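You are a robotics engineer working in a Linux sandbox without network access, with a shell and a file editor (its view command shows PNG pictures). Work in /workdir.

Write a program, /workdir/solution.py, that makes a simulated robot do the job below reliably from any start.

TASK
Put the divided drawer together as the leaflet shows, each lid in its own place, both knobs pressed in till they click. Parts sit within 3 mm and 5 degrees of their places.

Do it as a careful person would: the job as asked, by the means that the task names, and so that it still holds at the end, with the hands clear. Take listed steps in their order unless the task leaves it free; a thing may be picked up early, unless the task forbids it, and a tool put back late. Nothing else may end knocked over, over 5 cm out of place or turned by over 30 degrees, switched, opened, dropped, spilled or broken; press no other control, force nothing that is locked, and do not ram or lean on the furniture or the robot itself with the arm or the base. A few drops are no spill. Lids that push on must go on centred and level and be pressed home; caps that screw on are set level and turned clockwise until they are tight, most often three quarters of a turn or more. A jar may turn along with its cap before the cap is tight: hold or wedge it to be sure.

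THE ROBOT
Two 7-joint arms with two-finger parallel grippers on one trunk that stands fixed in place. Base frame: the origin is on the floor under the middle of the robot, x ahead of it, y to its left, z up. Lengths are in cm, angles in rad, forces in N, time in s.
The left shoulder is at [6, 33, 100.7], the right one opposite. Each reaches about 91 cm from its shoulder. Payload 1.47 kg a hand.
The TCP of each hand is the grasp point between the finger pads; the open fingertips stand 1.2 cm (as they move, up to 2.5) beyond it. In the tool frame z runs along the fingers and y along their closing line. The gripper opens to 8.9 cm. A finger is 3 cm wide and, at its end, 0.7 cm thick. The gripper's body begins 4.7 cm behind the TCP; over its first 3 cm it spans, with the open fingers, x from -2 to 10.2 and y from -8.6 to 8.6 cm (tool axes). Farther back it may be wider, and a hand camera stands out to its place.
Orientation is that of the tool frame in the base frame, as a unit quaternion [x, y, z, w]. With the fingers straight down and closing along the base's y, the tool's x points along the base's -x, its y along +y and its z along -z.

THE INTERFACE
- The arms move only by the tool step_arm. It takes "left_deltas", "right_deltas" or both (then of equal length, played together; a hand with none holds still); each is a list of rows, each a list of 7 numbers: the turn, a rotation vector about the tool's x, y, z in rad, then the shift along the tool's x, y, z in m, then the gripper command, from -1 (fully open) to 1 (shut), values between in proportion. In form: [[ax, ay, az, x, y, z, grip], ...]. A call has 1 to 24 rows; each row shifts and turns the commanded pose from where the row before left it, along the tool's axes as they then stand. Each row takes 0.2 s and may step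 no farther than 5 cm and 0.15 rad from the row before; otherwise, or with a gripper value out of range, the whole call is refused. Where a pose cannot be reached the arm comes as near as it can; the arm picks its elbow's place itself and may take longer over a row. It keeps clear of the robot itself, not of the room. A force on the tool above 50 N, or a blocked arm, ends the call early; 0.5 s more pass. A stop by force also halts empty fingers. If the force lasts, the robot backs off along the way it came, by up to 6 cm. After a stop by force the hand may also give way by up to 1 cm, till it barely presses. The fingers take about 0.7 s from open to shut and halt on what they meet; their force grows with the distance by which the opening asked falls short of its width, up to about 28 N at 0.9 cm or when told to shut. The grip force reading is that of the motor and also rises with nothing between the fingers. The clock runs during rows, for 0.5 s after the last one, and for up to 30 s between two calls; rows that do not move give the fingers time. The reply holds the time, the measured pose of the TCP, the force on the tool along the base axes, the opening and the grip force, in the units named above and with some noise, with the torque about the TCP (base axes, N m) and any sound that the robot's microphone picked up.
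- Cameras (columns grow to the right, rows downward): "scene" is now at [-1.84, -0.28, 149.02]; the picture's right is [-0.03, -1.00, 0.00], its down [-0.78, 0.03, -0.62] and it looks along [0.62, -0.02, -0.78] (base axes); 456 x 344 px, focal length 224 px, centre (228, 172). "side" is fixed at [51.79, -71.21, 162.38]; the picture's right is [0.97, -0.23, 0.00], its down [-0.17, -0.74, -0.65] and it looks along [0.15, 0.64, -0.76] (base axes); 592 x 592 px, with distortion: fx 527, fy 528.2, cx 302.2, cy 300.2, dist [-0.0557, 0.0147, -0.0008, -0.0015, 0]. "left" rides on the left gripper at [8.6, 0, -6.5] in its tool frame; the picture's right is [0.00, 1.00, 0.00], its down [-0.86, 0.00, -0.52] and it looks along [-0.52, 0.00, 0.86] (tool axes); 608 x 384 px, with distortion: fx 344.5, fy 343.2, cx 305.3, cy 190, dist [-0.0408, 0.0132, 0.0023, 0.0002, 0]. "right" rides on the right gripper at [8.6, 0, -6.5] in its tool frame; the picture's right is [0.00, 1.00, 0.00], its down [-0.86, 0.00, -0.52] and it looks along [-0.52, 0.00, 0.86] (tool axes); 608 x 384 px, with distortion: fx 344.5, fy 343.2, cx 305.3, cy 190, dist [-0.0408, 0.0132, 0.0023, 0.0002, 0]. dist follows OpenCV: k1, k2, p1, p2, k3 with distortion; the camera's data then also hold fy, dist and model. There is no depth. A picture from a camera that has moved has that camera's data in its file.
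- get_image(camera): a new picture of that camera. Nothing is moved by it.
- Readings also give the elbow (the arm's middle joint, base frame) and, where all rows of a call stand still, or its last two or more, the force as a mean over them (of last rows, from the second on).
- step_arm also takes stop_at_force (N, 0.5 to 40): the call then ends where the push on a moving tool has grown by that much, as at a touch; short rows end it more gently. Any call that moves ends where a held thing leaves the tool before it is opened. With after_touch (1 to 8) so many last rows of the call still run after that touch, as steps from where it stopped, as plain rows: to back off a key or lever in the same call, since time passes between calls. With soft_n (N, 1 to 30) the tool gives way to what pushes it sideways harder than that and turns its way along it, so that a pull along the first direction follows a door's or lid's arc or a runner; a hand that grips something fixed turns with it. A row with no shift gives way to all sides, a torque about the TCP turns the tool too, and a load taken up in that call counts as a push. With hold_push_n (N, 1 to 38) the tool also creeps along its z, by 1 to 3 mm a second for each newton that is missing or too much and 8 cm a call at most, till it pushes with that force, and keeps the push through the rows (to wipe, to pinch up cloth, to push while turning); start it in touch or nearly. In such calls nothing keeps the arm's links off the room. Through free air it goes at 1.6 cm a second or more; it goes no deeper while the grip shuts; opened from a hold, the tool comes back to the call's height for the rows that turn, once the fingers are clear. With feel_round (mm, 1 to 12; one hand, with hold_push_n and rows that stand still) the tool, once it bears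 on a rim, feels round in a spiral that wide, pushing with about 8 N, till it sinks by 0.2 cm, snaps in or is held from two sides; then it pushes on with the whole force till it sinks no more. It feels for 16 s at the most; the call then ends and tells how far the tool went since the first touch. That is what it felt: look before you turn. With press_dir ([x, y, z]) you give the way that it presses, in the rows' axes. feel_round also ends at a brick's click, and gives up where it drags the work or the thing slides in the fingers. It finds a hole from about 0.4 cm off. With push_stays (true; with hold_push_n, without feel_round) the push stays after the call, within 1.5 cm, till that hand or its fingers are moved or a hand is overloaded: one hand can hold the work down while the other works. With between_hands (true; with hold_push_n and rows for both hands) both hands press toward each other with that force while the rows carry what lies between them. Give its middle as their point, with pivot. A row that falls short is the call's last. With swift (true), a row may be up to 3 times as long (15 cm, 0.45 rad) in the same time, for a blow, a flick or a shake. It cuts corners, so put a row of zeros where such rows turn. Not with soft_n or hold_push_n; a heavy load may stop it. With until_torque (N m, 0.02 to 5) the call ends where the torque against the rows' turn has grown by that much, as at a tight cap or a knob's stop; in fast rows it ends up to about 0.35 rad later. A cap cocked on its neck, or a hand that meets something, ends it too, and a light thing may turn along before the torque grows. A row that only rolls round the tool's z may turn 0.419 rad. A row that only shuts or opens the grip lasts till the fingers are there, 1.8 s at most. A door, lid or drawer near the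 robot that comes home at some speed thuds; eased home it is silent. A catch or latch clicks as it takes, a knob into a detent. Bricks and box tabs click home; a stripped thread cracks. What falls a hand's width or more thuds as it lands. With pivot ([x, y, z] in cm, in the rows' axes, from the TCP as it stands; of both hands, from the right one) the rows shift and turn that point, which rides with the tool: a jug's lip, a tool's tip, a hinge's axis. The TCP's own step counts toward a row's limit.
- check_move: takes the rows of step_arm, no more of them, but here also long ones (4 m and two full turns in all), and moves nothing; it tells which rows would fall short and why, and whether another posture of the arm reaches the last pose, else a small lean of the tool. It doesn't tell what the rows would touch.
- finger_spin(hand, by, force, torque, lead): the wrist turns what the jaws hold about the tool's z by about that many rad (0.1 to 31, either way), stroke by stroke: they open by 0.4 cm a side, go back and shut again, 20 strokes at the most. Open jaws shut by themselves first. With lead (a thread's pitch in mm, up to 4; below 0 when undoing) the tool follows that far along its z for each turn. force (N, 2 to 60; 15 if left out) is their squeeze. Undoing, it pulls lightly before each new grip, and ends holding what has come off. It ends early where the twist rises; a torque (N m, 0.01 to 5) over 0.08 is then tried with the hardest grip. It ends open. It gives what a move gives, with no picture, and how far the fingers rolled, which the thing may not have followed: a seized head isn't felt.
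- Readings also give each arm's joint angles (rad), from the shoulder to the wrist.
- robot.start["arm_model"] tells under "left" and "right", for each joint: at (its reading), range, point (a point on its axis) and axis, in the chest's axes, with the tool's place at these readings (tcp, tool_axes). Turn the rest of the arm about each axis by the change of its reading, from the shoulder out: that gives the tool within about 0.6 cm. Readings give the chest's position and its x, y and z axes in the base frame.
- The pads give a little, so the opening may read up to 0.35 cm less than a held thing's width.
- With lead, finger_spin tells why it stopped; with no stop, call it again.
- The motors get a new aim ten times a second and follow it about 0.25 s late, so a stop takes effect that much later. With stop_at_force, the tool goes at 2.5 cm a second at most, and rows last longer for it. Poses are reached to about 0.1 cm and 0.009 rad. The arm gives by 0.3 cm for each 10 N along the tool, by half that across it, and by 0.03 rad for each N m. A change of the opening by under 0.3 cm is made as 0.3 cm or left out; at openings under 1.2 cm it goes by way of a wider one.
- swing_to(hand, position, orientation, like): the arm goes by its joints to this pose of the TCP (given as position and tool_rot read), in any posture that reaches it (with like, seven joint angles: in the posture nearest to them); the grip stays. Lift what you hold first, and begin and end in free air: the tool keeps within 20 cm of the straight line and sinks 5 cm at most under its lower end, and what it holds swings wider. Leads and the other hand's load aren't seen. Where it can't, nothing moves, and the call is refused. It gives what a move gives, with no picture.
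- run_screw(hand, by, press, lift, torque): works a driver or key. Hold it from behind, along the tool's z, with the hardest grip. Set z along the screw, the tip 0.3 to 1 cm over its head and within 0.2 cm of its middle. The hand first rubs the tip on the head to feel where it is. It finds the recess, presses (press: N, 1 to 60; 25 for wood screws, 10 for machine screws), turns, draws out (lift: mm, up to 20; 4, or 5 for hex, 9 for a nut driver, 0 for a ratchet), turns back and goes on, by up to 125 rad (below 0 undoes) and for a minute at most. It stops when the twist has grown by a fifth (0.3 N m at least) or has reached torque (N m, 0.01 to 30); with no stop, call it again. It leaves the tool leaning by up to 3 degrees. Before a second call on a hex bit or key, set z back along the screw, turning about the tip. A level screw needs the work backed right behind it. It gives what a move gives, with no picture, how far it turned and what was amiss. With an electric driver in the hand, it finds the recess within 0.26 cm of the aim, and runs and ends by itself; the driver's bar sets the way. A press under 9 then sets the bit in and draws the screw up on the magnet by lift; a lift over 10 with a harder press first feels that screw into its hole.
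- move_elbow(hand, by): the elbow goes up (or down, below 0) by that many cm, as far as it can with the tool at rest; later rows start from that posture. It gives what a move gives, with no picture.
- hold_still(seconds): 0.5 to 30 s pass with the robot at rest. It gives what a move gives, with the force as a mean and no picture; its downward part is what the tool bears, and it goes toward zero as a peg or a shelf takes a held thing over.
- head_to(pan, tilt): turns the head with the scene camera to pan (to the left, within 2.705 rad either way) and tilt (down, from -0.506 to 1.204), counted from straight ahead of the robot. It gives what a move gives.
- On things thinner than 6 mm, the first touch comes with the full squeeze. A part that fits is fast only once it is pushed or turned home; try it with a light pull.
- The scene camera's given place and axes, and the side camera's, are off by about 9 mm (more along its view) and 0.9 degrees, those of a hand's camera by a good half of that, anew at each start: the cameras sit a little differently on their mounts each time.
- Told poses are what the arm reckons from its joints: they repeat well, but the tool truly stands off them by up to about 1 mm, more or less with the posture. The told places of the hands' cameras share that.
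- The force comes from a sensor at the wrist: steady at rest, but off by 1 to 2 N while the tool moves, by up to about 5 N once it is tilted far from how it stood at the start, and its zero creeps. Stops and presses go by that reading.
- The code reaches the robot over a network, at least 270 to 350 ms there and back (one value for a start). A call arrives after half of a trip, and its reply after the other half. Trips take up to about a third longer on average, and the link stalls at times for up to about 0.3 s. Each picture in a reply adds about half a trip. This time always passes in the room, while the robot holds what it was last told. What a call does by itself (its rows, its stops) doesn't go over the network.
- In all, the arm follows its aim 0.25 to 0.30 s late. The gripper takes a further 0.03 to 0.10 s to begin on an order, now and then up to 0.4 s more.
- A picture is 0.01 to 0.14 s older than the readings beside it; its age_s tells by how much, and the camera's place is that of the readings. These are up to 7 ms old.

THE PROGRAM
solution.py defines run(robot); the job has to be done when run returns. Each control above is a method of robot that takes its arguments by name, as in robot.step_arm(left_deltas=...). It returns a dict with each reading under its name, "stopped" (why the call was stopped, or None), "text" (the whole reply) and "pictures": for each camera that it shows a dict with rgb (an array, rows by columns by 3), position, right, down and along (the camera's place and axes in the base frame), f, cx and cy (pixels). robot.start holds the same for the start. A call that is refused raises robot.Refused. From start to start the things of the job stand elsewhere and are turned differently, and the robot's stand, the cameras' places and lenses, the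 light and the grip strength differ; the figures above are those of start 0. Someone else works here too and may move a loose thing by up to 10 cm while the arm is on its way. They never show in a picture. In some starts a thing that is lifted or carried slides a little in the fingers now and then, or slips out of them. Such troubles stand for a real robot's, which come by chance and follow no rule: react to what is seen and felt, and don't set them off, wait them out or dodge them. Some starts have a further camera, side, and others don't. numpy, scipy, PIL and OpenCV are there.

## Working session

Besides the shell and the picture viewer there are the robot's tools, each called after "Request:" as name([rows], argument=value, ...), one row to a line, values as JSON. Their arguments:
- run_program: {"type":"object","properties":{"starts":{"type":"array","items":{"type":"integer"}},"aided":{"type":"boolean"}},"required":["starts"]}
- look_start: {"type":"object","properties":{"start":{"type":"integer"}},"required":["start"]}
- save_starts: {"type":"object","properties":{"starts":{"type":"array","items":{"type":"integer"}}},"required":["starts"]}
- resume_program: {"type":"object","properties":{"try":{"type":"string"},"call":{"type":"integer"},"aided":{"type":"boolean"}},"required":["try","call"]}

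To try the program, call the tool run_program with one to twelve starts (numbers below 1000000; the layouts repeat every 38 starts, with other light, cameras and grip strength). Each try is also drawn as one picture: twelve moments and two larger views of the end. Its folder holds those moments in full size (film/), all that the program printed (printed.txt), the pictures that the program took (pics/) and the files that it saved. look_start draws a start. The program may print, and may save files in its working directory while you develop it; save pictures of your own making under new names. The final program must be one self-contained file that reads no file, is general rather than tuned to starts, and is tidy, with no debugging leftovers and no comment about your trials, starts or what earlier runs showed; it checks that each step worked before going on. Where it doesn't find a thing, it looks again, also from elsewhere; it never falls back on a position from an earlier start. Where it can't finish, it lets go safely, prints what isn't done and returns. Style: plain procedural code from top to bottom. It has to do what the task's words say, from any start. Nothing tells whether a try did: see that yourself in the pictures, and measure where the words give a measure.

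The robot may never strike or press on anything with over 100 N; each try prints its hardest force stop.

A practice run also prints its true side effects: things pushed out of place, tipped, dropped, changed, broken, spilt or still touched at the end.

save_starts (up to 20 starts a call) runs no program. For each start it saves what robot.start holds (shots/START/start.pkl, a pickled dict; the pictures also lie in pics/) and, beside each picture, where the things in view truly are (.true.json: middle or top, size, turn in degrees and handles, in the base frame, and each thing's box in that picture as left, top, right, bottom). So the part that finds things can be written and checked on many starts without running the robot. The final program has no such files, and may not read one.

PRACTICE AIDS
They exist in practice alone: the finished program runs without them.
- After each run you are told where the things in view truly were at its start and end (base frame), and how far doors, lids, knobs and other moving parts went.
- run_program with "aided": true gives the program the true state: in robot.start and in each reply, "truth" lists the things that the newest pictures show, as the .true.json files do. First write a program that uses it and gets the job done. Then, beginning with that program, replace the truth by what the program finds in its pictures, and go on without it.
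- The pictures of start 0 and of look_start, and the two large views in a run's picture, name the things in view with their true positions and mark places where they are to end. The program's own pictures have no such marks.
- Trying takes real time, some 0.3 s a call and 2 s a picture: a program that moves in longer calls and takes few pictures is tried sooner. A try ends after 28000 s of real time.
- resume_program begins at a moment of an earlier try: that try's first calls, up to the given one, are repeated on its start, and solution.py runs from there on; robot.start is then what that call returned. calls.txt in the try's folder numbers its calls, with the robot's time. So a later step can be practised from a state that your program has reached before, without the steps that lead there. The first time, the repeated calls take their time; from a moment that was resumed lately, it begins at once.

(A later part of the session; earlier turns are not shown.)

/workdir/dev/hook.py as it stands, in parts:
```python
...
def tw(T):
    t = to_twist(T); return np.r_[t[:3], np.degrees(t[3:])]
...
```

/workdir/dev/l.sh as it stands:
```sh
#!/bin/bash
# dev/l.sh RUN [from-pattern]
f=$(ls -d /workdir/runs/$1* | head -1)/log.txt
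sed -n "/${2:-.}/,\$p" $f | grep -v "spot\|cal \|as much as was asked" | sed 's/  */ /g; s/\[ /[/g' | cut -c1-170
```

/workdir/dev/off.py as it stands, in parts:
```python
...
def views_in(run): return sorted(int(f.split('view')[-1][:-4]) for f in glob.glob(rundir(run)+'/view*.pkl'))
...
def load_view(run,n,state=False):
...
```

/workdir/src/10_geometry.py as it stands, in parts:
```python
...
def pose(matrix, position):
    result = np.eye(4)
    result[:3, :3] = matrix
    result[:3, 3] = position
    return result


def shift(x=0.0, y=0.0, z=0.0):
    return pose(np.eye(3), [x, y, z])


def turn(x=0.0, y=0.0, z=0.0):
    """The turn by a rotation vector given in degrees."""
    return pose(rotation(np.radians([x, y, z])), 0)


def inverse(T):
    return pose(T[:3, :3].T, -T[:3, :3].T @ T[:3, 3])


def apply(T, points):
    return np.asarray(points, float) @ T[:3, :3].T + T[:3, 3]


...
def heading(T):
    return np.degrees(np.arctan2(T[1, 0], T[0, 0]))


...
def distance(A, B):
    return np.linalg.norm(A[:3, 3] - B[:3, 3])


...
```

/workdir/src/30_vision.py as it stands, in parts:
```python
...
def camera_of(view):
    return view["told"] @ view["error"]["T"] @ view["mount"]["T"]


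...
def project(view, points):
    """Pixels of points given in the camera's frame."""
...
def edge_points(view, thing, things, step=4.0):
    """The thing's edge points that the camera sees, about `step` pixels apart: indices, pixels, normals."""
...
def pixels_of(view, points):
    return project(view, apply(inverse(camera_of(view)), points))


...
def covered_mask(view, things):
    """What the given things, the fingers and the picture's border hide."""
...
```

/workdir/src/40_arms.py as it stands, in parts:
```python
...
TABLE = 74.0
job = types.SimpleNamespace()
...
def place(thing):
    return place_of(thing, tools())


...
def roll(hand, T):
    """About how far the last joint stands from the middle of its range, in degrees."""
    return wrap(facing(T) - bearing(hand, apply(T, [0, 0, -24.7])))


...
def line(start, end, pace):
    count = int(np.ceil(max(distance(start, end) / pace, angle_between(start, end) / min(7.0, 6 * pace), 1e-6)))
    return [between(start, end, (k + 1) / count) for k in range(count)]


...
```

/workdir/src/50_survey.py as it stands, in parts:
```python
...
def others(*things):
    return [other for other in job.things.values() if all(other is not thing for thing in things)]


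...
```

View /workdir/v/a.png

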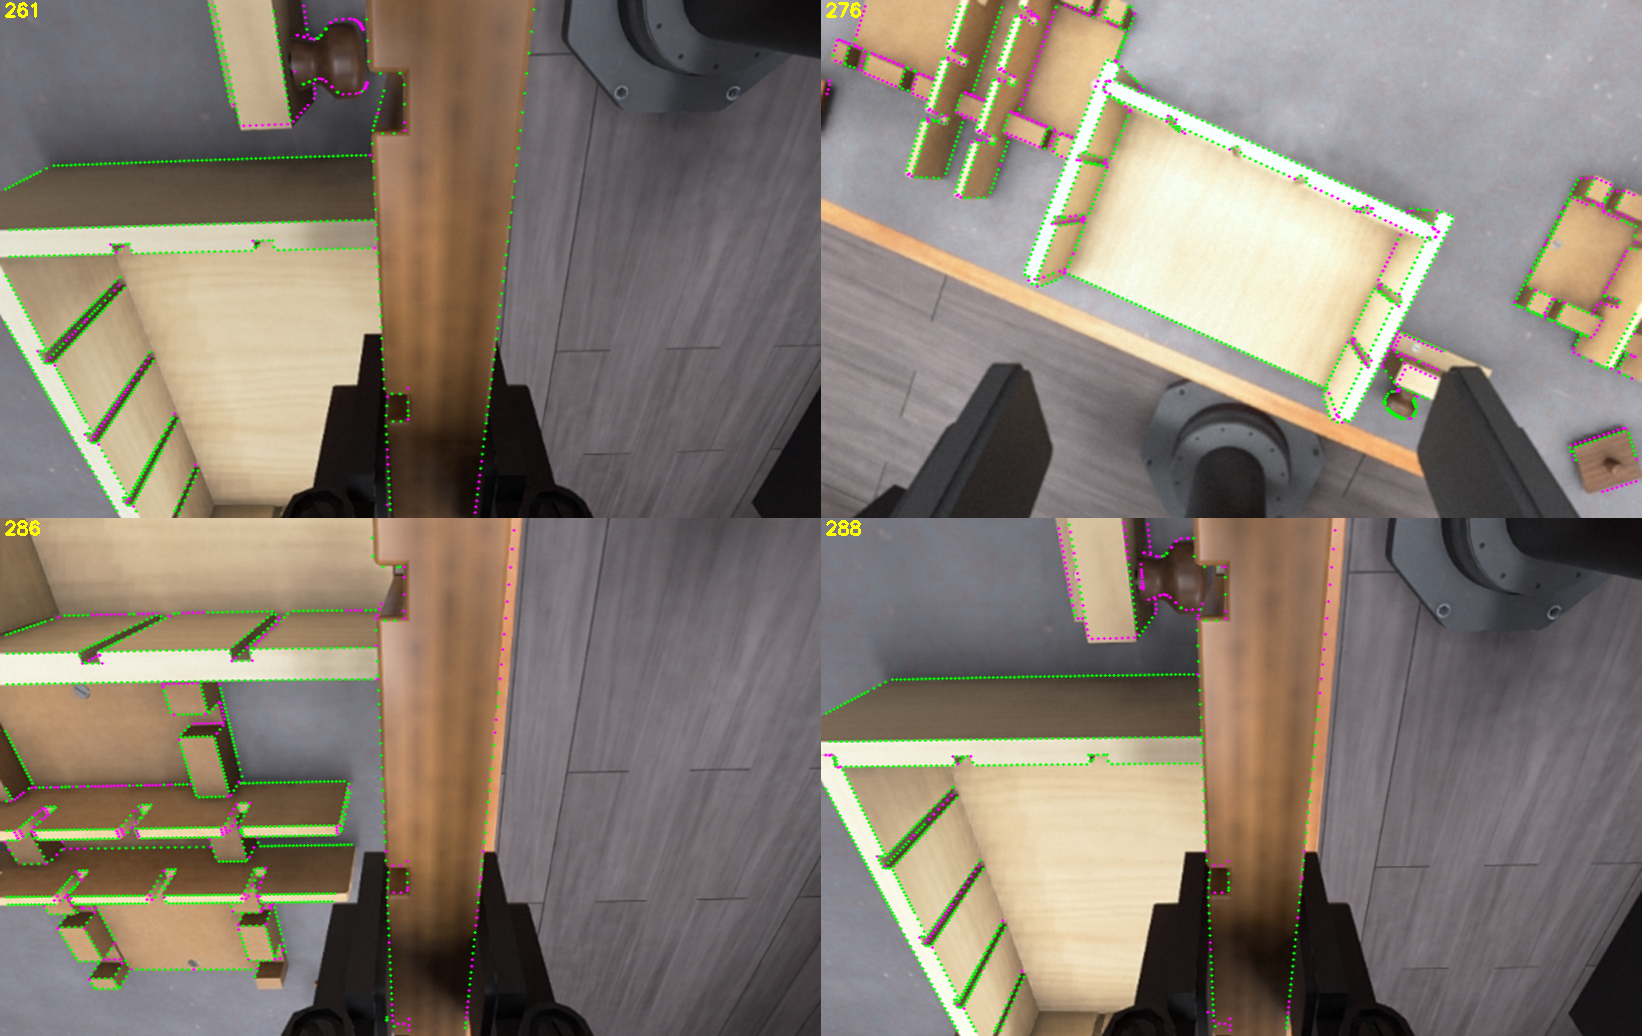

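```bash
cd /workdir; dev/l.sh 025_start139 "PUT front" | cut -c1-150 | head -8; ls runs/025_start139/film runs/025_start117/film | head -40; grep -l "left the tool" runs/0*/log.txt; tail -5 runs/025_start139/joints.txt
```

```text
[171] PUT front left 0.444 [0. 0. 6.2 180. 0. 0. ] [-8.95 0. 0. 0. 0. -90. ]
[176] take front left [-0.025 0.01 -0.026 -0.039 0.08 -0.185] 0.915 0.776 188
[181] gripped 1.79 27.7 [-0.77 0.29 0.76]
[182] first 0.791 [-0.045 0.016 -0.011 -0.004 0.046 -0.16 ]
[184] STOP step_arm stopped in row 4 (left hand): the held thing left the tool; the commanded pose is now the measured one
[184] SETBACK the left arm was stopped: stopped in row 4 (left hand): the held thing left the tool; the commanded pose is now the measured one
[190] find drawer 0.792 [0.033 0.054 0.094 -0.305 0.001 0.207] 0.717
[190] SETBACK the front is lost
runs/025_start117/film:
00_0s.png
01_41s.png
02_61s.png
03_96s.png
04_150s.png
05_215s.png
06_269s.png
07_387s.png
08_533s.png
09_695s.png
10_771s.png
11_900s.png

runs/025_start139/film:
00_0s.png
01_26s.png
02_46s.png
03_69s.png
04_95s.png
05_126s.png
06_164s.png
07_208s.png
08_263s.png
09_333s.png
10_412s.png
11_504s.png
runs/009_start12/log.txt
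runs/011_start20/log.txt
runs/015_start20/log.txt
runs/023_start38/log.txt
runs/023_start50/log.txt
runs/023_start54/log.txt
runs/024_start106/log.txt
runs/024_start110/log.txt
runs/024_start76/log.txt
runs/024_start81/log.txt
runs/024_start84/log.txt
runs/024_start85/log.txt
runs/024_start92/log.txt
runs/024_start98/log.txt
runs/025_start117/log.txt
runs/025_start121/log.txt
runs/025_start122/log.txt
runs/025_start127/log.txt
runs/025_start130/log.txt
runs/025_start133/log.txt
runs/025_start139/log.txt
runs/025_start144/log.txt
runs/025_start147/log.txt
runs/025_start150/log.txt
216 swing_to left [ 32.  43. 106.] [-0.26 -0.7  -0.07  2.37 -0.05  1.47 -0.31] [ -8.  30. 127.]
217 step_arm left [ 57.   4. 106.] [ 0.06  0.16  0.52  1.68 -0.18  1.05  0.38] [ 15.  30. 129.]
219 step_arm left [ 57.   4. 106.] [ 0.06  0.16  0.52  1.68 -0.18  1.05  0.37] [ 15.  30. 129.]
220 step_arm left [ 32.  43. 106.] [-0.27 -0.69 -0.07  2.37 -0.04  1.47 -0.32] [ -8.  29. 127.]
221 swing_to left [ 32.  43. 106.] [-0.27 -0.69 -0.07  2.37 -0.04  1.47 -0.32] [ -8.  29. 127.]
```

View /workdir/runs/025_start139/film.png

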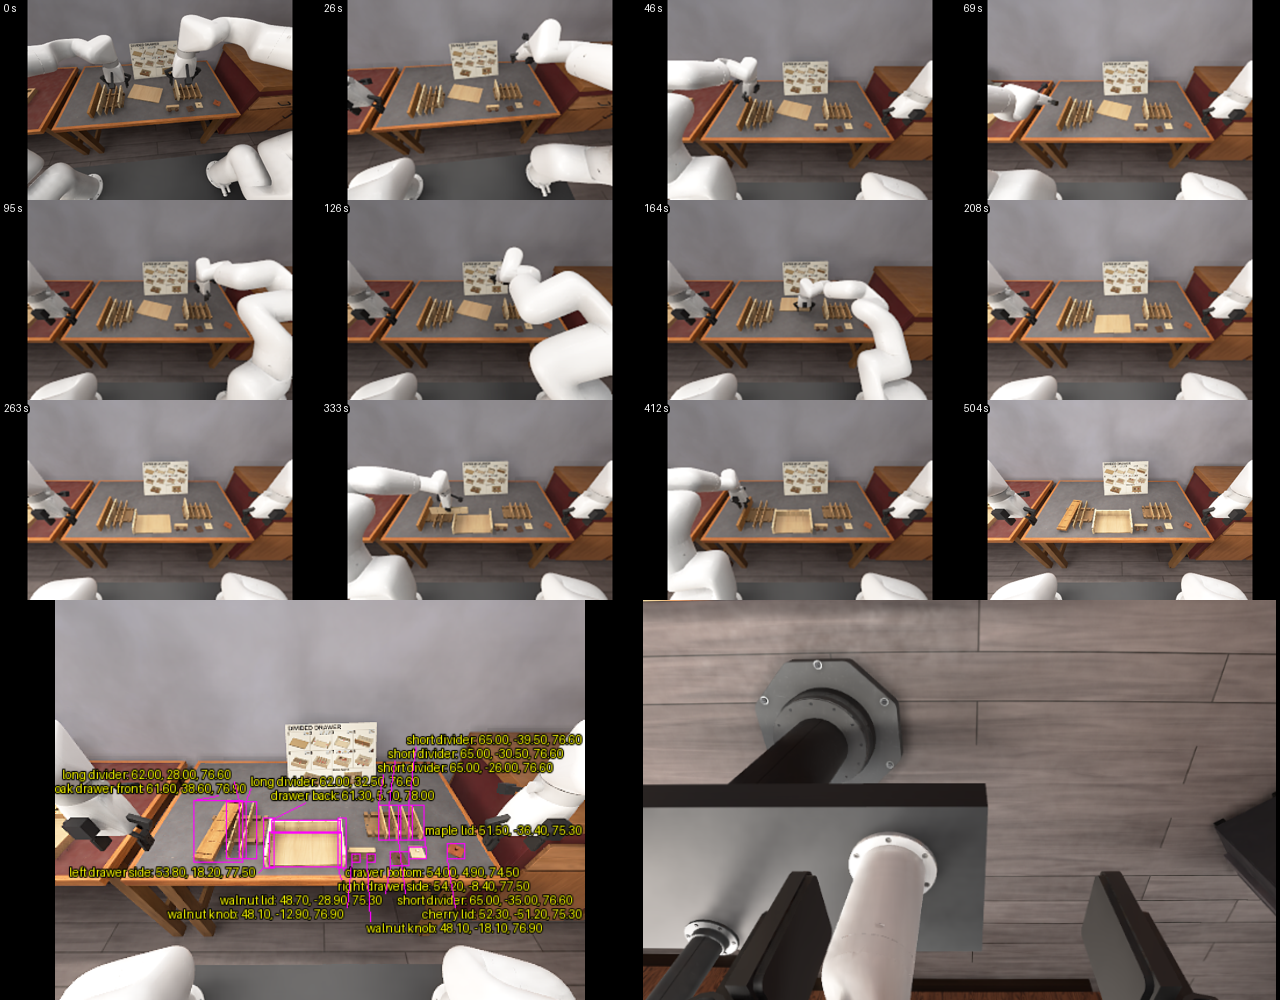

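```bash
cd /workdir; for f in runs/02[345]*/log.txt; do r=$(basename $(dirname $f)); grep -n "PUT\|aside\|SLID\|SETBACK.*left the\|SOUND.*thud" $f | awk -v r=$r '/PUT|aside/{p=$3" "$4" "$5} /SLID|SETBACK|SOUND/{print r, p, "|", substr($0,1,100)}'; done | sed 's/  */ /g' | cut -c1-150
```

```text
023_start38 | 51:[84] SETBACK the left arm was stopped: stopped in row 3 (left hand): the held thing left the tool
023_start38 | 70:[121] SETBACK the left arm was stopped: stopped in row 3 (left hand): the held thing left the too
023_start38 right side right | 101:[179] SLID right side [ 0.849 0.004 -0.23 -0.009 -6.682 -0.174]
023_start38 right side right | 103:[181] SLID right side [-0.801 -0.003 0.305 0. 6.474 0.175]
023_start38 back left 0.59 | 116:[206] SLID back [ 0.106 -0.002 0.042 0.007 -0.923 -0.068]
023_start38 front left 0.542 | 149:[252] SLID front [ 0.121 -0.006 -0.102 -0.006 -0.976 0.052]
023_start38 long divider 1 | 185:[323] SLID long divider 1 [-0.003 0.002 -0.543 -0.022 0.127 0.039]
023_start38 short divider 1 | 213:[395] SLID short divider 1 [ 1.608 -0.003 -0.411 -0.006 -3.605 -0.028]
023_start38 short divider 1 | 215:[397] SLID short divider 1 [-0.003 0.001 0.071 -0. 0.886 0.024]
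023_start38 short divider 1 | 217:[399] SLID short divider 1 [-0.003 -0.001 0.025 0. 0.926 0.015]
023_start38 short divider 1 | 220:[403] SLID short divider 1 [-0.008 -0.003 0.056 0. 1.595 0.013]
023_start38 short divider 1 | 222:[405] SLID short divider 1 [ 0.003 0.002 0.008 -0. -0.816 -0.017]
023_start38 short divider 1 | 228:[418] SLID short divider 1 [-0.001 0.007 -0.294 -0. 0.431 -0.007]
023_start38 short divider 1 | 230:[420] SLID short divider 1 [-0.003 -0.004 -0.053 0. 1.016 -0.01 ]
023_start38 short divider 1 | 233:[424] SLID short divider 1 [ 0.013 0.003 0.177 0. -2.423 0.013]
023_start38 short divider 1 | 235:[426] SLID short divider 1 [-0.006 -0.003 -0.092 0. 1.784 0.021]
023_start38 short divider 1 | 258:[453] SLID short divider 1 [-0.008 -0.002 -0.154 0. 1.138 -0.09 ]
023_start38 short divider 1 | 261:[457] SLID short divider 1 [ 0.004 0.005 0.023 -0. -1.174 -0.021]
023_start38 short divider 1 | 295:[497] SLID short divider 1 [-0.003 -0.006 -0.411 -0.001 5.435 -0.044]
023_start38 short divider 1 | 322:[532] SLID short divider 1 [-0.014 0. -0.32 -0. 3.399 0.01 ]
023_start38 short divider 1 | 324:[534] SLID short divider 1 [-0.006 0.001 0.242 -0. 1.566 0.006]
023_start38 short divider 1 | 327:[536] SLID short divider 1 [-2.305 -0.003 0.125 -0.017 4.152 -0.019]
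023_start38 short divider 1 | 329:[538] SLID short divider 1 [-0.22 0.003 0.31 -0. -1.102 0.006]
023_start38 short divider 1 | 331:[540] SLID short divider 1 [-0.018 -0.003 0.065 0. 2.553 -0.025]
023_start38 short divider 2 | 345:[587] SLID short divider 2 [-0.007 0.003 0.025 -0. 1.171 0.002]
023_start38 short divider 2 | 348:[591] SLID short divider 2 [-0.028 -0.002 0.133 0. 3.698 -0.01 ]
023_start38 short divider 2 | 350:[593] SLID short divider 2 [ 0.01 0.002 -0.014 -0. -1.679 -0.006]
023_start38 short divider 2 | 353:[597] SLID short divider 2 [-0.024 0.001 0.139 0. 2.774 -0.021]
023_start38 short divider 2 | 355:[599] SLID short divider 2 [ 0.016 0.001 -0.091 -0. -2.143 0.004]
023_start38 short divider 2 | 357:[601] SLID short divider 2 [ 0.007 0. -0.023 -0. -0.945 0.002]
023_start38 short divider 2 | 361:[610] SLID short divider 2 [-0.023 -0. 0.072 0. 3.224 0.007]
023_start38 short divider 2 | 363:[612] SLID short divider 2 [-0.01 -0. 0.036 0. 1.169 -0.017]
023_start38 short divider 2 | 366:[616] SLID short divider 2 [ 0.021 0.001 -0.067 -0. -3.176 0.003]
023_start38 short divider 2 | 368:[618] SLID short divider 2 [-0.016 -0.002 0.023 0. 2.473 0.001]
023_start38 short divider 2 | 371:[622] SLID short divider 2 [ 0.019 0.002 -0.04 -0. -2.797 0.014]
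023_start38 short divider 2 | 373:[624] SLID short divider 2 [-0.019 -0.003 0.045 0. 2.769 -0.005]
023_start38 short divider 2 | 378:[635] SLID short divider 2 [ 0.02 0.003 -0.049 -0. -3.143 0. ]
023_start38 short divider 2 | 380:[637] SLID short divider 2 [-0.026 -0.001 0.066 0. 3.579 -0.021]
023_start38 short divider 2 | 382:[639] SLID short divider 2 [-0.009 0. 0.02 0. 1.214 -0.006]
023_start38 short divider 2 | 385:[643] SLID short divider 2 [ 0.026 0.001 -0.05 -0. -4.08 0.007]
023_start38 short divider 2 | 387:[645] SLID short divider 2 [-0.023 -0.001 0.057 0. 3.314 -0.006]
023_start38 short divider 2 | 389:[647] SLID short divider 2 [-0.006 -0. 0.006 0. 0.816 -0.006]
023_start38 short divider 2 | 394:[658] SLID short divider 2 [ 0.026 0.004 -0.03 -0. -4.018 0.018]
023_start38 short divider 2 | 396:[660] SLID short divider 2 [-0.014 -0.004 -0.019 0. 2.439 0.005]
023_start38 short divider 2 | 398:[662] SLID short divider 2 [-0.011 0. 0.091 0. 1.296 -0.001]
023_start38 short divider 2 | 401:[666] SLID short divider 2 [ 0.024 0.002 -0.091 -0. -3.491 0.011]
023_start38 short divider 2 | 403:[668] SLID short divider 2 [-0.014 -0.003 0. 0. 2.242 -0. ]
023_start38 short divider 2 | 408:[679] SLID short divider 2 [-0.009 0.003 0.079 -0. 1.039 -0.001]
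023_start38 short divider 2 | 411:[683] SLID short divider 2 [ 0.023 0.001 -0.062 -0. -3.508 0.002]
023_start38 short divider 2 | 413:[685] SLID short divider 2 [-0.018 -0.002 0.015 0. 2.655 -0.007]
023_start38 short divider 2 | 416:[689] SLID short divider 2 [ 0.018 -0.003 -0.467 0. -1.588 -0.025]
023_start38 short divider 2 | 418:[691] SLID short divider 2 [-0.005 -0.001 -0.007 0. 1. 0.014]
023_start38 short divider 2 | 424:[703] SLID short divider 2 [ 0.015 0.003 -0.096 -0. -2.498 -0.016]
023_start38 short divider 2 | 426:[705] SLID short divider 2 [-0.01 -0.002 0.023 0. 1.518 -0.005]
023_start38 short divider 2 | 429:[709] SLID short divider 2 [ 0.013 0.001 -0.066 -0. -2.064 -0.009]
023_start38 short divider 2 | 431:[711] SLID short divider 2 [-0.011 -0.002 0.042 0. 1.737 0.005]
023_start38 short divider 2 | 433:[713] SLID short divider 2 [-0.006 -0.001 0.035 0. 0.908 0.006]
023_start38 short divider 2 | 435:[715] SLID short divider 2 [-0.006 0. 0.078 0. 0.818 0.013]
023_start50 back left 0.516 | 113:[212] SLID back [ 0.12 -0. 0.062 0.006 -1.09 -0.086]
023_start50 back left 0.516 | 116:[216] SLID back [-0.099 0.004 -0.041 0.003 0.887 0.004]
023_start50 back left 0.516 | 118:[218] SLID back [ 0.094 0.001 0.04 0.005 -0.833 -0.052]
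023_start50 back left 0.516 | 121:[222] SLID back [-0.089 0.003 -0.039 0.003 0.806 0.032]
023_start50 front left 0.394 | 137:[260] SLID front [ 0.086 -0.004 -0.053 -0.009 -0.799 -0.052]
023_start54 cherry lid left | 40:[65] SETBACK the left arm was stopped: stopped in row 6 (left hand): the held thing left the tool
023_start54 right side right | 98:[179] SLID right side [ 0.023 -0.012 -0.556 0.016 -0.808 0.138]
023_start54 front left 1.045 | 132:[241] SLID front [ 0.017 0.021 -0.435 -0.002 -0.112 0.07 ]
023_start54 short divider 1 | 188:[362] SLID short divider 1 [-0.105 -0.001 0.063 0. 1.437 0.086]
023_start54 short divider 1 | 203:[407] SLID short divider 1 [-0.208 -0.003 0.374 0. 4.048 0.045]
023_start54 short divider 1 | 205:[409] SLID short divider 1 [ 0.363 -0.001 -0.27 0. -4.788 -0.002]
024_start106 short divider 1 | 260:[552] SLID short divider 1 [ 0.115 -0.007 -0.239 0. -0.11 0.031]
024_start110 short divider 1 | 136:[305] SETBACK the left arm was stopped: stopped in row 10 (left hand): the held thing left the t
024_start76 back left 0.589 | 133:[233] SLID back [ 0.002 -0.027 -0.568 0.003 -0.075 -0.043]
024_start81 short divider 1 | 312:[647] SOUND heard: thud
024_start81 short divider 1 | 337:[710] SOUND heard: thud
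024_start84 back left 0.52 | 149:[264] SLID back [ 0.008 -0.002 -0.672 -0. 0.067 0.011]
024_start92 short divider 1 | 294:[619] SLID short divider 1 [-0.071 -0.001 -0.246 0. 0.129 0.022]
024_start96 short divider 2 | 175:[414] SLID short divider 2 [-0.044 0.072 -0.524 -0.002 -0.337 -0.004]
024_start96 short divider 3 | 192:[472] SLID short divider 3 [-0.028 0.06 -0.46 -0.006 -0.311 -0.009]
024_start96 short divider 3 | 197:[478] SLID short divider 3 [-0.024 0.034 -0.255 0.003 -0.181 0.002]
025_start114 short divider 3 | 207:[495] SLID short divider 3 [-0.01 -0.006 -0.267 0. -0.153 0.01 ]
025_start117 left side left | 62:[111] SLID left side [ 0.037 -0.004 -0.96 -0. 0.171 0.021]
025_start117 short divider 1 | 161:[343] SLID short divider 1 [ 0.077 -0.005 -0.629 0. 0.068 0.049]
025_start117 short divider 2 | 175:[402] SETBACK the right arm was stopped: stopped in row 10 (right hand): the held thing left the
025_start119 short divider 3 | 207:[508] SLID short divider 3 [ 0.01 -0.014 -0.478 0.001 -0.284 0.035]
025_start122 short divider 2 | 201:[469] SLID short divider 2 [-0.039 -0.021 -0.611 0.001 -0.108 0.06 ]
025_start127 long divider 1 | 128:[263] SLID long divider 1 [ 0.002 0.001 -0.27 -0.007 0.012 0.054]
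025_start127 short divider 4 | 191:[525] SLID short divider 4 [-0.017 0.021 -0.489 -0.001 -0.074 0.006]
025_start130 back left 0.649 | 109:[201] SLID back [ 0.047 0.028 -0.985 -0.009 -0.224 -0.087]
025_start133 short divider 4 | 221:[587] SLID short divider 4 [-0.026 -0.008 -0.241 0.001 -0.034 0.102]
025_start139 left side left | 52:[90] SLID left side [ 0. 0.027 -0.654 -0.009 -0.108 -0.092]
025_start139 front left 0.444 | 101:[184] SETBACK the left arm was stopped: stopped in row 4 (left hand): the held thing left the to
025_start147 front left 0.626 | 167:[280] SLID front [ 0.004 0.036 -0.506 -0.008 0.084 0.138]
025_start147 front left 0.626 | 170:[284] SLID front [ 0.013 -0.014 -0.525 0.001 0.157 0.005]
025_start147 front left 0.633 | 228:[378] SLID front [-0.017 -0.021 -0.992 -0.001 -0.072 0.087]
```

```bash
cd /workdir; dev/l.sh 025_start130 "CHECKPOINT s6" | cut -c1-220 | sed -n 5,9p; tail -12 runs/025_start130/joints.txt; for s in 119 150 114 133 121 144 122 127 130 117; do echo "== $s $(grep -c SETBACK runs/025_start$s/log.txt)"; grep "SETBACK\|leaflet foot\|aside" runs/025_start$s/log.txt | sed 's/  */ /g' | cut -c1-130 | head -5; done
```

```text
[451] first 0.993 [0.023 0.009 -0.019 0.02 0.056 0.018]
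[458] find drawer 0.823 [0.008 0.012 -0.074 -0.068 -0.047 -0.124] 0.763
444 step_arm right [ 75. -16.  83.] [ 0.14  0.81  0.17  1.36 -0.27  0.74  0.41] [ 30. -29. 117.]
446 step_arm right [ 75. -16.  83.] [ 0.14  0.81  0.17  1.36 -0.27  0.74  0.41] [ 30. -29. 117.]
447 step_arm right [ 74. -15.  81.] [ 0.15  0.8   0.16  1.42 -0.28  0.69  0.44] [ 30. -28. 117.]
448 step_arm right [ 75. -16.  78.] [ 0.15  0.89  0.15  1.37 -0.29  0.65  0.43] [ 32. -28. 115.]
449 step_arm right [ 75. -16.  78.] [ 0.15  0.89  0.15  1.37 -0.29  0.65  0.43] [ 32. -28. 115.]
450 step_arm right [ 75. -16.  78.] [ 0.15  0.89  0.15  1.37 -0.29  0.65  0.43] [ 32. -28. 115.]
452 step_arm right [ 75. -16.  80.] [ 0.15  0.84  0.16  1.37 -0.28  0.69  0.42] [ 31. -29. 116.]
453 step_arm right [72.  1. 87.] [ 0.44  0.95  0.14  0.98 -0.29  1.01  0.63] [ 30. -21. 114.]
454 step_arm right [72.  1. 80.] [ 0.44  1.03  0.12  1.04 -0.3   0.86  0.66] [ 31. -21. 111.]
455 step_arm right [72.  1. 86.] [ 0.44  0.95  0.13  1.   -0.28  0.97  0.64] [ 30. -21. 113.]
456 step_arm right [ 66. -24.  89.] [ 0.02  0.53  0.17  1.54 -0.1   1.07  0.21] [ 25. -32. 123.]
457 step_arm left [ 67.  20. 106.] [-0.01  0.28  0.28  1.52 -0.13  1.08  0.18] [ 19.  32. 128.]
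== 119 0
[47] leaflet foot 0.996 [ 0.799 -0.043 -0.489 0.123 -0.006 -0.75 ]
[350] aside short divider 1 right [ 66.601 -10.111 74. 0. 0. 90. ] 1.603
== 150 2
[44] leaflet foot 0.985 [ 1.185 -0.168 -1.403 -0.275 0.151 -0. ]
[314] aside short divider 1 right [65.06 -9.936 74. 0. 0. 90. ] 1.598
[677] SETBACK the left knob misses its hole
[733] SETBACK the right knob misses its hole
== 114 1
[45] leaflet foot 1.0 [ 2.441 0.655 -0.845 -0.004 0.164 0.75 ]
[753] SETBACK the right knob misses its hole
== 133 0
[47] leaflet foot 0.991 [ 0.044 -1.852 -2.005 -0.252 0.21 -1.5 ]
[55] aside walnut lid right [ 61.996 -35.024 74. 0. 0. 90. ] 0.289
== 121 2
[42] leaflet foot 0.978 [ 0.59 -0.197 -3.36 -0.005 0.198 -0. ]
[610] SETBACK the walnut lid does not go into its cell
[682] SETBACK the left knob misses its hole
== 144 1
[47] leaflet foot 0.932 [ 1.168 -0.671 -2.517 -0.221 -0.015 -0.75 ]
[55] aside maple lid left [58.583 43.977 74. 0. 0. 90. ] 4.434
[748] SETBACK the left knob misses its hole
== 122 5
[47] leaflet foot 0.994 [ 2.931 -1.348 -1.896 -0.225 0.073 0.75 ]
[57] aside walnut lid right [ 55.6 -30.961 74. 0. 0. 0. ] 0.11
[746] SETBACK the left knob misses its hole
[762] SETBACK the left knob misses its hole
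[778] SETBACK the left knob misses its hole
== 127 0
[44] leaflet foot 0.989 [ 0.201 -1.642 -1.782 -0.195 0.2 -0. ]
[54] aside cherry lid right [ 56.994 -20.994 74. 0. 0. 0. ] 1.988
== 130 2
[46] leaflet foot 0.994 [ 1.211 0.09 0.592 -0.039 -0.188 -2.25 ]
[58] aside cherry lid left [ 62.072 -11.044 74. 0. 0. 0. ] 1.904
[145] SETBACK the drawer is not where it was
[362] aside short divider 1 left [62.072 45.956 74. 0. 0. 90. ] 6.163
[439] aside short divider 2 right [72.572 0.956 74. 0. 0. 0. ] 2.121
== 117 7
[48] leaflet foot 0.993 [ 0.653 0.281 -2.326 -0.065 0.244 -0.75 ]
[60] aside cherry lid left [ 55.533 -11.01 74. 0. 0. 90. ] 0.347
[113] SETBACK the drawer is not where it was
[402] SETBACK the right arm was stopped: stopped in row 10 (right hand): the held thing left the tool; the commanded pose is now t
[408] SETBACK the short divider 2 is lost
```

```bash
cd /workdir; sed -n '/^\[451\]/,$p' runs/025_start130/log.txt | cut -c1-260 | head; echo; dev/l.sh 025_start122 "CHECKPOINT s12" | grep -v "in hand" | cut -c1-140 | head -64
```

```text
[451]   first 0.993 [ 0.023  0.009 -0.019  0.02   0.056  0.018]
[454] STOP step_arm stopped in row 9 (right hand): the force on the tool changed by as much as was asked; the commanded pose now lies on the row's line, as far along as t
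[454] SETBACK the right arm was stopped: stopped in row 9 (right hand): the force on the tool changed by as much as was asked; the commanded pose now lies on the row's line, as far along as the tool got
[458] find drawer 0.823 [ 0.008  0.012 -0.074 -0.068 -0.047 -0.124] 0.763

[717] CHECKPOINT s12 cpu 65.116 robot time 1537.3
[723] find drawer 0.758 [-0.472 -0.006 0.052 0.006 0.056 -0.226] 0.862
[723] PUT left knob right 1.271 [-0.245 0. 1.378 179.753 -0. 9.42 ] [-11.65 -5.2 3.85 0. 0. 0. ]
[729] take left knob right [-0.068 0.155 0.006 -0.067 -0.117 -0.264] 0.684 0.569 57
[734] gripped 2.62 27.3 [1.78 -0.33 1.35]
[735] first 0.286 [-0.16 -0.011 0.023 0. -0.271 0.216]
[738] sight 0.889 [0.112 -0.053 0.006 -0.092 -0.082 0.016] held [-0.174 0.024 0.03 0.001 1.765 0.69 ] 0.731
[743] knob [-0.999 0.028 -0.083 0.152 0.297 0.054] [-2.02 -0.19 -0.84]
[744] knob [-0.721 -0.106 -0.064 -0.414 -0.042 -0.098] [-2.66 -0.16 -2.26]
[745] knob [-0.426 0.014 0.086 0.052 0.184 -0.182] [-2.75 -1.62 -2.28]
[746] SETBACK the left knob misses its hole
[750] find drawer 0.733 [0.497 0.119 -0.033 0. 0.213 1.123] 0.868
[754] sight 0.869 [0.03 -0.021 0.088 -0.181 -0.302 0.079] held [0.051 -0.012 0.021 0. 1.491 -0.325] 0.625
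[759] knob [-1.034 -0.019 0.225 -0.027 -0.067 0.082] [-3.12 0.16 0.56]
[760] knob [-0.745 -0.045 0.094 -0.027 -0.067 0.082] [-3.72 -0.09 1.07]
[761] knob [-0.417 -0.016 0.132 -0.13 0.049 -0.041] [-3.44 -0.74 -0.13]
[762] SETBACK the left knob misses its hole
[766] find drawer 0.726 [0.593 0.137 0.027 0.031 0.037 1.126] 0.862
[770] sight 0.921 [-0.002 0.02 -0.003 -0.159 0.12 0.172] held [0.013 -0.024 0.012 -0.004 -2.766 0.294] 0.687
[775] knob [-1.153 -0.031 -0.208 0.264 -0.415 0.092] [-4.4 -1.35 1.51]
[776] knob [-0.604 0.009 -0.156 0.072 0.17 -0.265] [-3.14 -1.06 0.42]
[777] knob [-0.31 -0.031 -0.104 0.159 -0.068 0.086] [-2.77 -1.17 1.79]
[778] SETBACK the left knob misses its hole
[782] find drawer 0.712 [0.595 0.117 -0.008 0.003 0.106 1.095] 0.87
[786] sight 0.908 [0.002 0.009 0.067 -0.101 -0.198 0.072] held [0.025 -0.016 0.007 -0.002 -2.19 0.262] 0.744
[791] knob [-1.05 0.147 0.028 -0.086 0.158 0.005] [-2.35 0. -0.11]
[792] knob [-0.678 0.12 0.087 -0.201 0.048 -0.113] [-3.93 -0.67 0.71]
[793] knob [-0.462 0.18 -0.013 0.351 -0.09 0.364] [-3.62 -0.68 1.43]
[794] SETBACK the left knob misses its hole
[798] find drawer 0.729 [0.557 0.091 0.013 0.05 0.075 0.905] 0.866
[802] sight 0.905 [-0.068 -0.001 0.061 -0.122 -0.132 0.126] held [0.033 -0.004 0.029 0.001 -1.567 -0.088] 0.812
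[807] knob [-1.009 -0.177 -0.011 -0.202 -0.012 0.022] [-2.58 -0.28 0.83]
[808] knob [-0.674 -0.135 0.059 -0.202 -0.012 0.022] [-2.7 -0.23 0.9 ]
[809] knob [-0.544 -0.113 0.078 0.375 0.075 0.035] [-4.18 -0.76 2.45]
[810] SETBACK the left knob misses its hole
[814] find drawer 0.695 [0.344 0.003 0.02 0.01 -0.034 0.71 ] 0.82
[818] sight 0.898 [-0.066 -0.007 0.038 -0.095 -0.043 -0.05 ] held [0.011 0.008 0.019 0. -0.886 -0.163] 0.852
[823] knob [-0.968 0.012 0.045 -0.042 0.062 0.162] [-0.28 0.12 -0.09]
[824] knob [-0.859 -0.001 0.055 -0.156 0.068 0.16 ] [-4.02 -1.05 2.9 ]
[825] knob [-0.281 -0.043 -0.127 -0.042 0.062 0.162] [-0.22 0.07 0.22]
[826] knob [0.26 -0.031 -0.029 0.2 0.164 -0.292] [-3.85 -1.03 1.02]
[831] inspect left knob [-0.13 -0. 0. ] [-0.13 0.01 0.01] 0.929 14 0.895 [66.656 0.44 5.877]
[836] squeeze 5.1 5.17 0.0 [0.91 -0.88 0.58] [None, None]
[838] squeeze 4.6 4.71 1.5 [-1.7 -1.06 0.64] [None, None, None, None]
[839] SOUND heard: snap
[840] squeeze 0 4.41 27.1 [-1.59 -1.09 1.06] [None, None, None, None, 'snap', None]
[843] CHECKPOINT s13 cpu 71.774 robot time 1843.5
[843] PUT right knob right 1.276 [-0.245 0. 1.378 179.753 -0. 9.42 ] [-11.65 5.2 3.85 0. 0. 0. ]
[849] take right knob right [-0.073 -0.037 0.031 -0.002 -0.089 -0.017] 0.667 0.557 57
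[854] gripped 2.58 26.7 [0.56 -0.4 0.47]
[855] first 0.286 [-0.109 0.008 0.019 -0. 0.023 -0.201]
[858] sight 0.925 [0.098 0.041 0.017 -0.133 0.072 0.328] held [-0.092 0.01 0.05 0.003 -0.179 -0.396] 0.653
[863] knob [-0.984 -0.019 -0.012 -0.092 0.22 0.226] [-0.33 0.35 -0.9 ]
[864] knob [-0.676 -0.034 0.009 0.256 -0.141 -0.215] [-1.08 0.66 -1.57]
[865] knob [-0.389 0.005 -0.001 -0.224 -0.117 0.219] [0.43 -0.3 -0.99]
[866] knob [0.12 0.12 0.028 0.262 0.087 -0.1 ] [-3.65 -0.06 0.41]
[871] inspect right knob [-0.17 0. -0.01] [-0.17 0.01 -0. ] 0.889 18 0.893 [67.039 0.491 5.439]
[876] squeeze 5.1 5.21 0.8 [-0.99 -0.32 0.77] [None, None]
[878] squeeze 4.6 4.64 1.7 [-2.01 -0.41 0.84] [None, None, None, None]
[879] SOUND heard: snap
[880] squeeze 0 4.37 27.1 [-1.91 -0.84 1.07] [None, None, None, None, 'snap', None]
[883] CHECKPOINT s14 cpu 73.22 robot time 1928.2
```

```bash
cd /workdir; cp -r src /tmp/src_025; cat src/10_geometry.py | grep -n "^def \|^import\|^from" ; sed -n 1,22p src/10_geometry.py; cat dev/vis.py
```

```text
8:import itertools
9:import types
11:import cv2
12:import numpy as np
13:from scipy.spatial import ConvexHull
14:from scipy.spatial.transform import Rotation
19:def rotation(vector):
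28:def rotation_vector(matrix):
32:def pose(matrix, position):
39:def shift(x=0.0, y=0.0, z=0.0):
43:def turn(x=0.0, y=0.0, z=0.0):
48:def inverse(T):
52:def apply(T, points):
56:def from_twist(twist):
60:def to_twist(T):
64:def heading(T):
68:def wrap(angle, period=360.0):
72:def distance(A, B):
76:def angle_between(A, B):
80:def between(A, B, share):
90:def box(xs, ys, zs):
94:def faces_of(corners):
103:def depth_inside(faces, points):
108:def solid(pieces, spacing=0.22, plain=()):
"""Puts the divided drawer together as its leaflet shows.

Every part is known by a solid model. The hand cameras are calibrated on the racks, and the
models' edges are fitted to their pictures to find the parts on the table, in the fingers and in
the drawer. The joints are then closed by touch, and each is checked before the next step.
Lengths are in cm; poses are 4 x 4 matrices in the base frame unless said otherwise.
"""
import itertools
import types

import cv2
import numpy as np
from scipy.spatial import ConvexHull
from scipy.spatial.transform import Rotation


# ---------------------------------------------------------------- poses

def rotation(vector):
    angle = np.linalg.norm(vector)
    if angle < 1e-12:
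        return np.eye(3)
import glob,pickle,time
for f in sorted(glob.glob('/workdir/src/*.py')): exec(compile(open(f).read(),f,'exec'))
np.set_printoptions(precision=3, suppress=True, linewidth=170)
def tw(T): t=to_twist(T); return np.r_[t[:3],np.degrees(t[3:])]
def draw(view,targets,things,scale=2,crop=None,matches=None):
    im=cv2.resize(view['rgb'],None,fx=scale,fy=scale,interpolation=cv2.INTER_CUBIC)
    for e in match(view,targets,things,3):
        mis,_=match_rows(e,{}); ok=((np.abs(mis)<1.0)&(e['weights']>0.1)).any(1)
        px=project(view,apply(seen_place(view,e['thing']),e['thing']['model']['points'][e['index']]))
        for p,o in zip(px,ok): cv2.circle(im,tuple(int(x) for x in np.round(((p+0.5)*scale-0.5)*16)),14,(0,255,0) if o else (255,0,255),-1,cv2.LINE_AA,4)
    if crop: im=im[int(crop[1]*scale):int(crop[3]*scale),int(crop[0]*scale):int(crop[2]*scale)]
    return im
def save(ims,cols,out):
    h=max(i.shape[0] for i in ims);w=max(i.shape[1] for i in ims)
    W=np.zeros((h*((len(ims)+cols-1)//cols),w*cols,3),'u1')
    for k,i in enumerate(ims): W[h*(k//cols):h*(k//cols)+i.shape[0],w*(k%cols):w*(k%cols)+i.shape[1]]=i
    cv2.imwrite(out,W[:,:,::-1])
```

```bash
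cd /workdir; cat > src/65_recovery.py <<'E'
# ---------------------------------------------------------------- finding what has fallen
# A fallen part may lie any way on anything. A guess at how it lies is a row of six numbers:
# x, y, the height of its lowest corner over the table, and its yaw, pitch and roll.

DIRECTIONS = 12


def fresh_edges(view, known):
    """For each direction, a sharp and a blunt map of the edges that no known thing accounts for."""
    (gx, gy), covered = view["slopes"], covered_mask(view, []) > 0
    pixels, normals = (np.vstack(part) for part in zip(*[edge_points(view, thing, known)[1:] for thing in known]))
    columns, rows = np.round(pixels).astype(int).T
    sharp, blunt = [], []
    for angle in np.arange(DIRECTIONS) * np.pi / DIRECTIONS:
        c, s = np.cos(angle), np.sin(angle)
        across, lengthwise = np.linalg.norm(gx * c + gy * s, axis=2), np.linalg.norm(gx * s - gy * c, axis=2)
        crest = across >= cv2.dilate(across, stroke_kernel(c, s, 1))
        old = np.zeros_like(across)
        old[rows, columns] = np.abs(normals @ [c, s]) > 0.9
        edges = np.clip((across - 2 * lengthwise) / (4 * view["noise"]) - 0.3, 0, 1) * crest
        edges = cv2.dilate(edges * (1 - 0.75 * cv2.dilate(old, np.ones((5, 5)))), stroke_kernel(c, s, 1))
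        edges = cv2.filter2D(edges, -1, stroke_kernel(-s, c, 4) / stroke_kernel(-s, c, 4).sum())
        for maps, reach in ((sharp, 2), (blunt, 9)):
            spread = np.max([cv2.dilate(edges, stroke_kernel(c, s, k)) * (1 - k / (reach + 1)) for k in range(reach)], 0)
            maps.append(np.pad(np.where(covered, 0.25, spread)[3:-3, 3:-3], 3, constant_values=0.25))
    return np.array(sharp), np.array(blunt)


def stroke_kernel(dx, dy, reach):
    kernel = np.zeros((2 * reach + 1, 2 * reach + 1), np.uint8)
    for k in np.arange(-reach, reach + 0.1, 0.5):
        kernel[reach + round(k * dy), reach + round(k * dx)] = 1
    return kernel


def bounds_of(model):
    """The middle and the half sizes of the model's main block."""
    corners = np.vstack(model["pieces"][:model.get("main")])
    return (corners.max(0) + corners.min(0)) / 2, (corners.max(0) - corners.min(0)) / 2


def guessed_poses(guesses, half):
    axes = Rotation.from_euler("ZYX", guesses[:, 3:], degrees=True).as_matrix()
    return axes, np.c_[guesses[:, :2], TABLE + np.abs(guesses[:, 2]) + np.abs(axes[:, 2]) @ half]


def outline_scores(views, maps, half, axes, middles):
    """How well the edges of a block with these half sizes lie on the maps' edges, at each of many poses."""
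    kinds = [(axis, np.insert(signs, axis, 0)) for axis in np.flatnonzero(half > 1) for signs in itertools.product((-1, 1), repeat=2)]
    signs = np.array([sign for _, sign in kinds])
    points = np.array([(sign + np.outer(np.linspace(-0.85, 0.85, 6), np.eye(3)[axis])) * half for axis, sign in kinds])
    weights, total, count = np.array([half[axis] ** 0.3 for axis, _ in kinds]), 0, 0
    for view, edges in zip(views, maps):
        back = inverse(camera_of(view))
        turned, centres = back[:3, :3] @ axes, apply(back, middles)
        pixels = project(view, points.reshape(-1, 3) @ turned.transpose(0, 2, 1) + centres[:, None]).reshape(-1, *points.shape[:2], 2)
        along = pixels[:, :, -1] - pixels[:, :, 0]
        direction = np.round(np.arctan2(along[..., 0], -along[..., 1]) * DIRECTIONS / np.pi).astype(int) % DIRECTIONS
        pixels = np.clip(pixels + 0.5, 0, np.array(edges.shape[:0:-1]) - 1).astype(int)
        eyes = -(centres[:, None] @ turned)
        seen = (eyes * signs > half * np.abs(signs)).any(2) * weights
        total += (edges[direction[..., None], pixels[..., 1], pixels[..., 0]].mean(2) * seen).sum(1)
        count += seen.sum(1)
    return total / count


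def likely_poses(views, known, half, last, radius):
    """Poses of a block that fell near the pose `last`, found by improving many random guesses."""
    random = np.random.default_rng(int(job.reading["time_s"]))
    sharp, blunt = zip(*[fresh_edges(view, known) for view in views])

    def scores(guesses, maps):
        return np.concatenate([outline_scores(views, maps, half, *guessed_poses(part, half))
                               for part in np.array_split(guesses, len(guesses) // 2000 + 1)])

    count = 100000
    guesses = random.normal([*last[:2, 3], 0, heading(last), 0, 0], [radius, radius, 3.5, 4 * radius, 12, 0], (count, 6))
    guesses[:, 5] = random.uniform(-90, 90, count)
    on_table, flat = random.random((2, count)) < 0.4
    guesses[on_table, 2] = guesses[flat, 4] = 0
    guesses[flat, 5] = 90 * (random.random(flat.sum()) < 0.7)
    best = scores(guesses, blunt)
    for keep, rounds, maps, pace in ((4000, 12, blunt, 1.0), (800, 40, blunt, 0.6), (150, 120, sharp, 0.3)):
        guesses = guesses[np.argsort(-best)[:keep]]
        best = scores(guesses, maps)
        for _ in range(rounds):
            steps = pace * random.standard_t(3, guesses.shape) * [3, 0.6, 1, 2, 5, 14] * (random.random(guesses.shape) < 0.4)
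            yaws = np.radians(guesses[:, 3:4])
            steps[:, :2] = steps[:, :2] * np.cos(yaws) + steps[:, 1::-1] * [-1, 1] * np.sin(yaws)
            new = scores(guesses + steps, maps)
            guesses, best = guesses + steps * (new > best)[:, None], np.maximum(new, best)
    found = []
    for k in np.argsort(-best):
        T = pose(*[part[0] for part in guessed_poses(guesses[k:k + 1], half)])
        if len(found) < 6 and all(distance(T, other) > 0.7 for _, other in found):
            found.append((best[k], T))
    return found
E
cat > dev/t15.py <<'E'
exec(open('/workdir/dev/off.py').read())
def boxdraw(v,T,half,im,scale,col):
    for ax in range(3):
        for s in itertools.product((-1,1),repeat=2):
            m=np.insert(s,ax,0); p=pixels_of(v,apply(T,(m+np.outer([-1,1],np.eye(3)[ax]))*half))*scale
            cv2.line(im,tuple(p[0].astype(int)),tuple(p[1].astype(int)),col,1)
if __name__=='__main__':
    run='025_start139'; ns=views_in(run); print(ns[:24])
    job.reading=dict(time_s=0)
    for name,sel in (('back',[19,21,25]),('long divider 1',[19,21,25])):
        sel=[n for n in ns if n>17][:4]; sel=[sel[0],sel[1],sel[3]]
        vs=[load_view(run,n,True) for n in sel]
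        for v in vs: v['mount']=job.mounts[v['hand']]
        t=job.things[name]; c,half=bounds_of(t['model']); true=place(t)@shift(*c)
        t0=time.time(); f=likely_poses(vs,others(t),half,shift(3,-4)@true@turn(z=10),5); print(name,time.time()-t0)
        for sc,T in f: print(round(sc,2),tw(inverse(true)@T))
E
python3 dev/t15.py
```

```text
[5, 9, 11, 17, 19, 21, 23, 25, 27, 31, 33, 35, 37, 39, 41, 43, 45, 47, 49, 53, 64, 73, 78, 84]
back 4.407740116119385
0.68 [ 0.02   0.064 -0.022  0.865 -0.391  0.048]
0.62 [-0.66   0.329 -0.027  5.578  0.53  -0.013]
0.57 [-2.028  0.005 -0.006 -0.077  0.518  0.112]
0.56 [ 0.79   0.363 -0.183  5.879 -1.292 -0.32 ]
0.5 [-5.052  0.29  -0.198  5.546 -0.617  0.411]
0.47 [ 2.794  1.022  0.058 19.513  0.312 -0.042]
long divider 1 4.411006689071655
0.6 [-0.014 -0.027 -0.035 -0.934 -0.522  0.17 ]
0.54 [-2.146  0.579  0.125 16.778  0.056  0.083]
0.53 [ 1.699 -0.051 -0.052 -0.255  0.401  0.108]
0.51 [-2.315 -0.052 -0.131  0.793 -0.623  0.075]
0.51 [ -2.135  -0.926   0.151 -27.27   -1.084   0.385]
0.51 [  0.619  -0.901   0.135 -26.096  -0.193  -0.014]
```

```bash
cd /workdir; dev/l.sh 025_start121 "PUT walnut" | cut -c1-150 | head -17; python3 - <<'E'
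exec(open('/workdir/dev/off.py').read())
for n,pxs in ((45,[(300,295),(300,310),(575,150),(590,150)]),(47,[(427,100),(443,100)])):
    v=load_view('024_start106',n,True); C=camera_of(v)
    for px in pxs:
        d=np.r_[cv2.undistortPoints(np.array([[px]],float),np.array([[v['focal'][0],0,v['centre'][0]],[0,v['focal'][1],v['centre'][1]],[0,0,1]]),v['dist'])[0,0],1]; d=C[:3,:3]@d
        print(n,px,C[:3,3]+d*(74-C[2,3])/d[2])
print(job.things['holder']['T'][:3,3], job.things['right rack']['T'][:3,3])
E
```

```text
[590] PUT walnut lid right 0.352 [0. 0. 3.844 180. 0. 0. ] [-0.55 5.2 4.3 0. 0. 0. ]
[596] take walnut lid right [-0.397 0.038 -0.121 -0.016 -0.069 0.392] 0.846 0.752 117
[601] gripped 1.27 28.1 [0.51 0.4 0.41]
[602] first 0.909 [-0.069 0.053 -0.057 0.406 0.408 -0.261]
[605] in hand 0.82 0.82 -0.084
[605] sight 0.894 [-0.079 0.018 -0.037 -0.012 0.26 0.081] held [0.09 0.073 0.074 -4.126 0.55 -1.18 ] 0.596
[608] in hand 0.87 0.87 -0.096
[610] in hand 0.79 0.79 -0.204
[610] lid [0.059 0.067 0.382 0.012 -0.005 -0.151] [-0.1 0.3 -0.2 -4. 2. 3. ]
[610] SETBACK the walnut lid does not go into its cell
[614] find drawer 0.741 [-0.083 -0.165 0.055 0.037 -0.055 -0.16 ] 0.783
[618] in hand 0.84 0.84 -0.109
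[618] sight 0.907 [0.079 0.143 -0.06 -0.055 0.105 0.194] held [0.003 -0.037 0.039 -1.675 0.252 -0.133] 0.614
[621] in hand 0.82 0.82 -0.111
[623] in hand 0.61 0.61 -0.115
[623] lid [-0.051 0.026 0.177 -0.056 0.009 0.061] [0.5 0.2 0.7 -3. 6. 3. ]
[628] inspect walnut lid [-0.03 -0.15 0.01] [-0.03 -0.12 0.02] 0.88 100 0.889 [53.617 5.755 0.987]
45 (300, 295) [ 47.607 -35.125  74.   ]
45 (300, 310) [ 45.804 -35.132  74.   ]
45 (575, 150) [ 65.199 -68.373  74.   ]
45 (590, 150) [ 65.223 -70.256  74.   ]
47 (427, 100) [ 83.041 -68.214  74.   ]
47 (443, 100) [ 83.07  -70.149  74.   ]
[ 54.052 -20.688  74.011] [ 70.026 -35.569  74.065]
```

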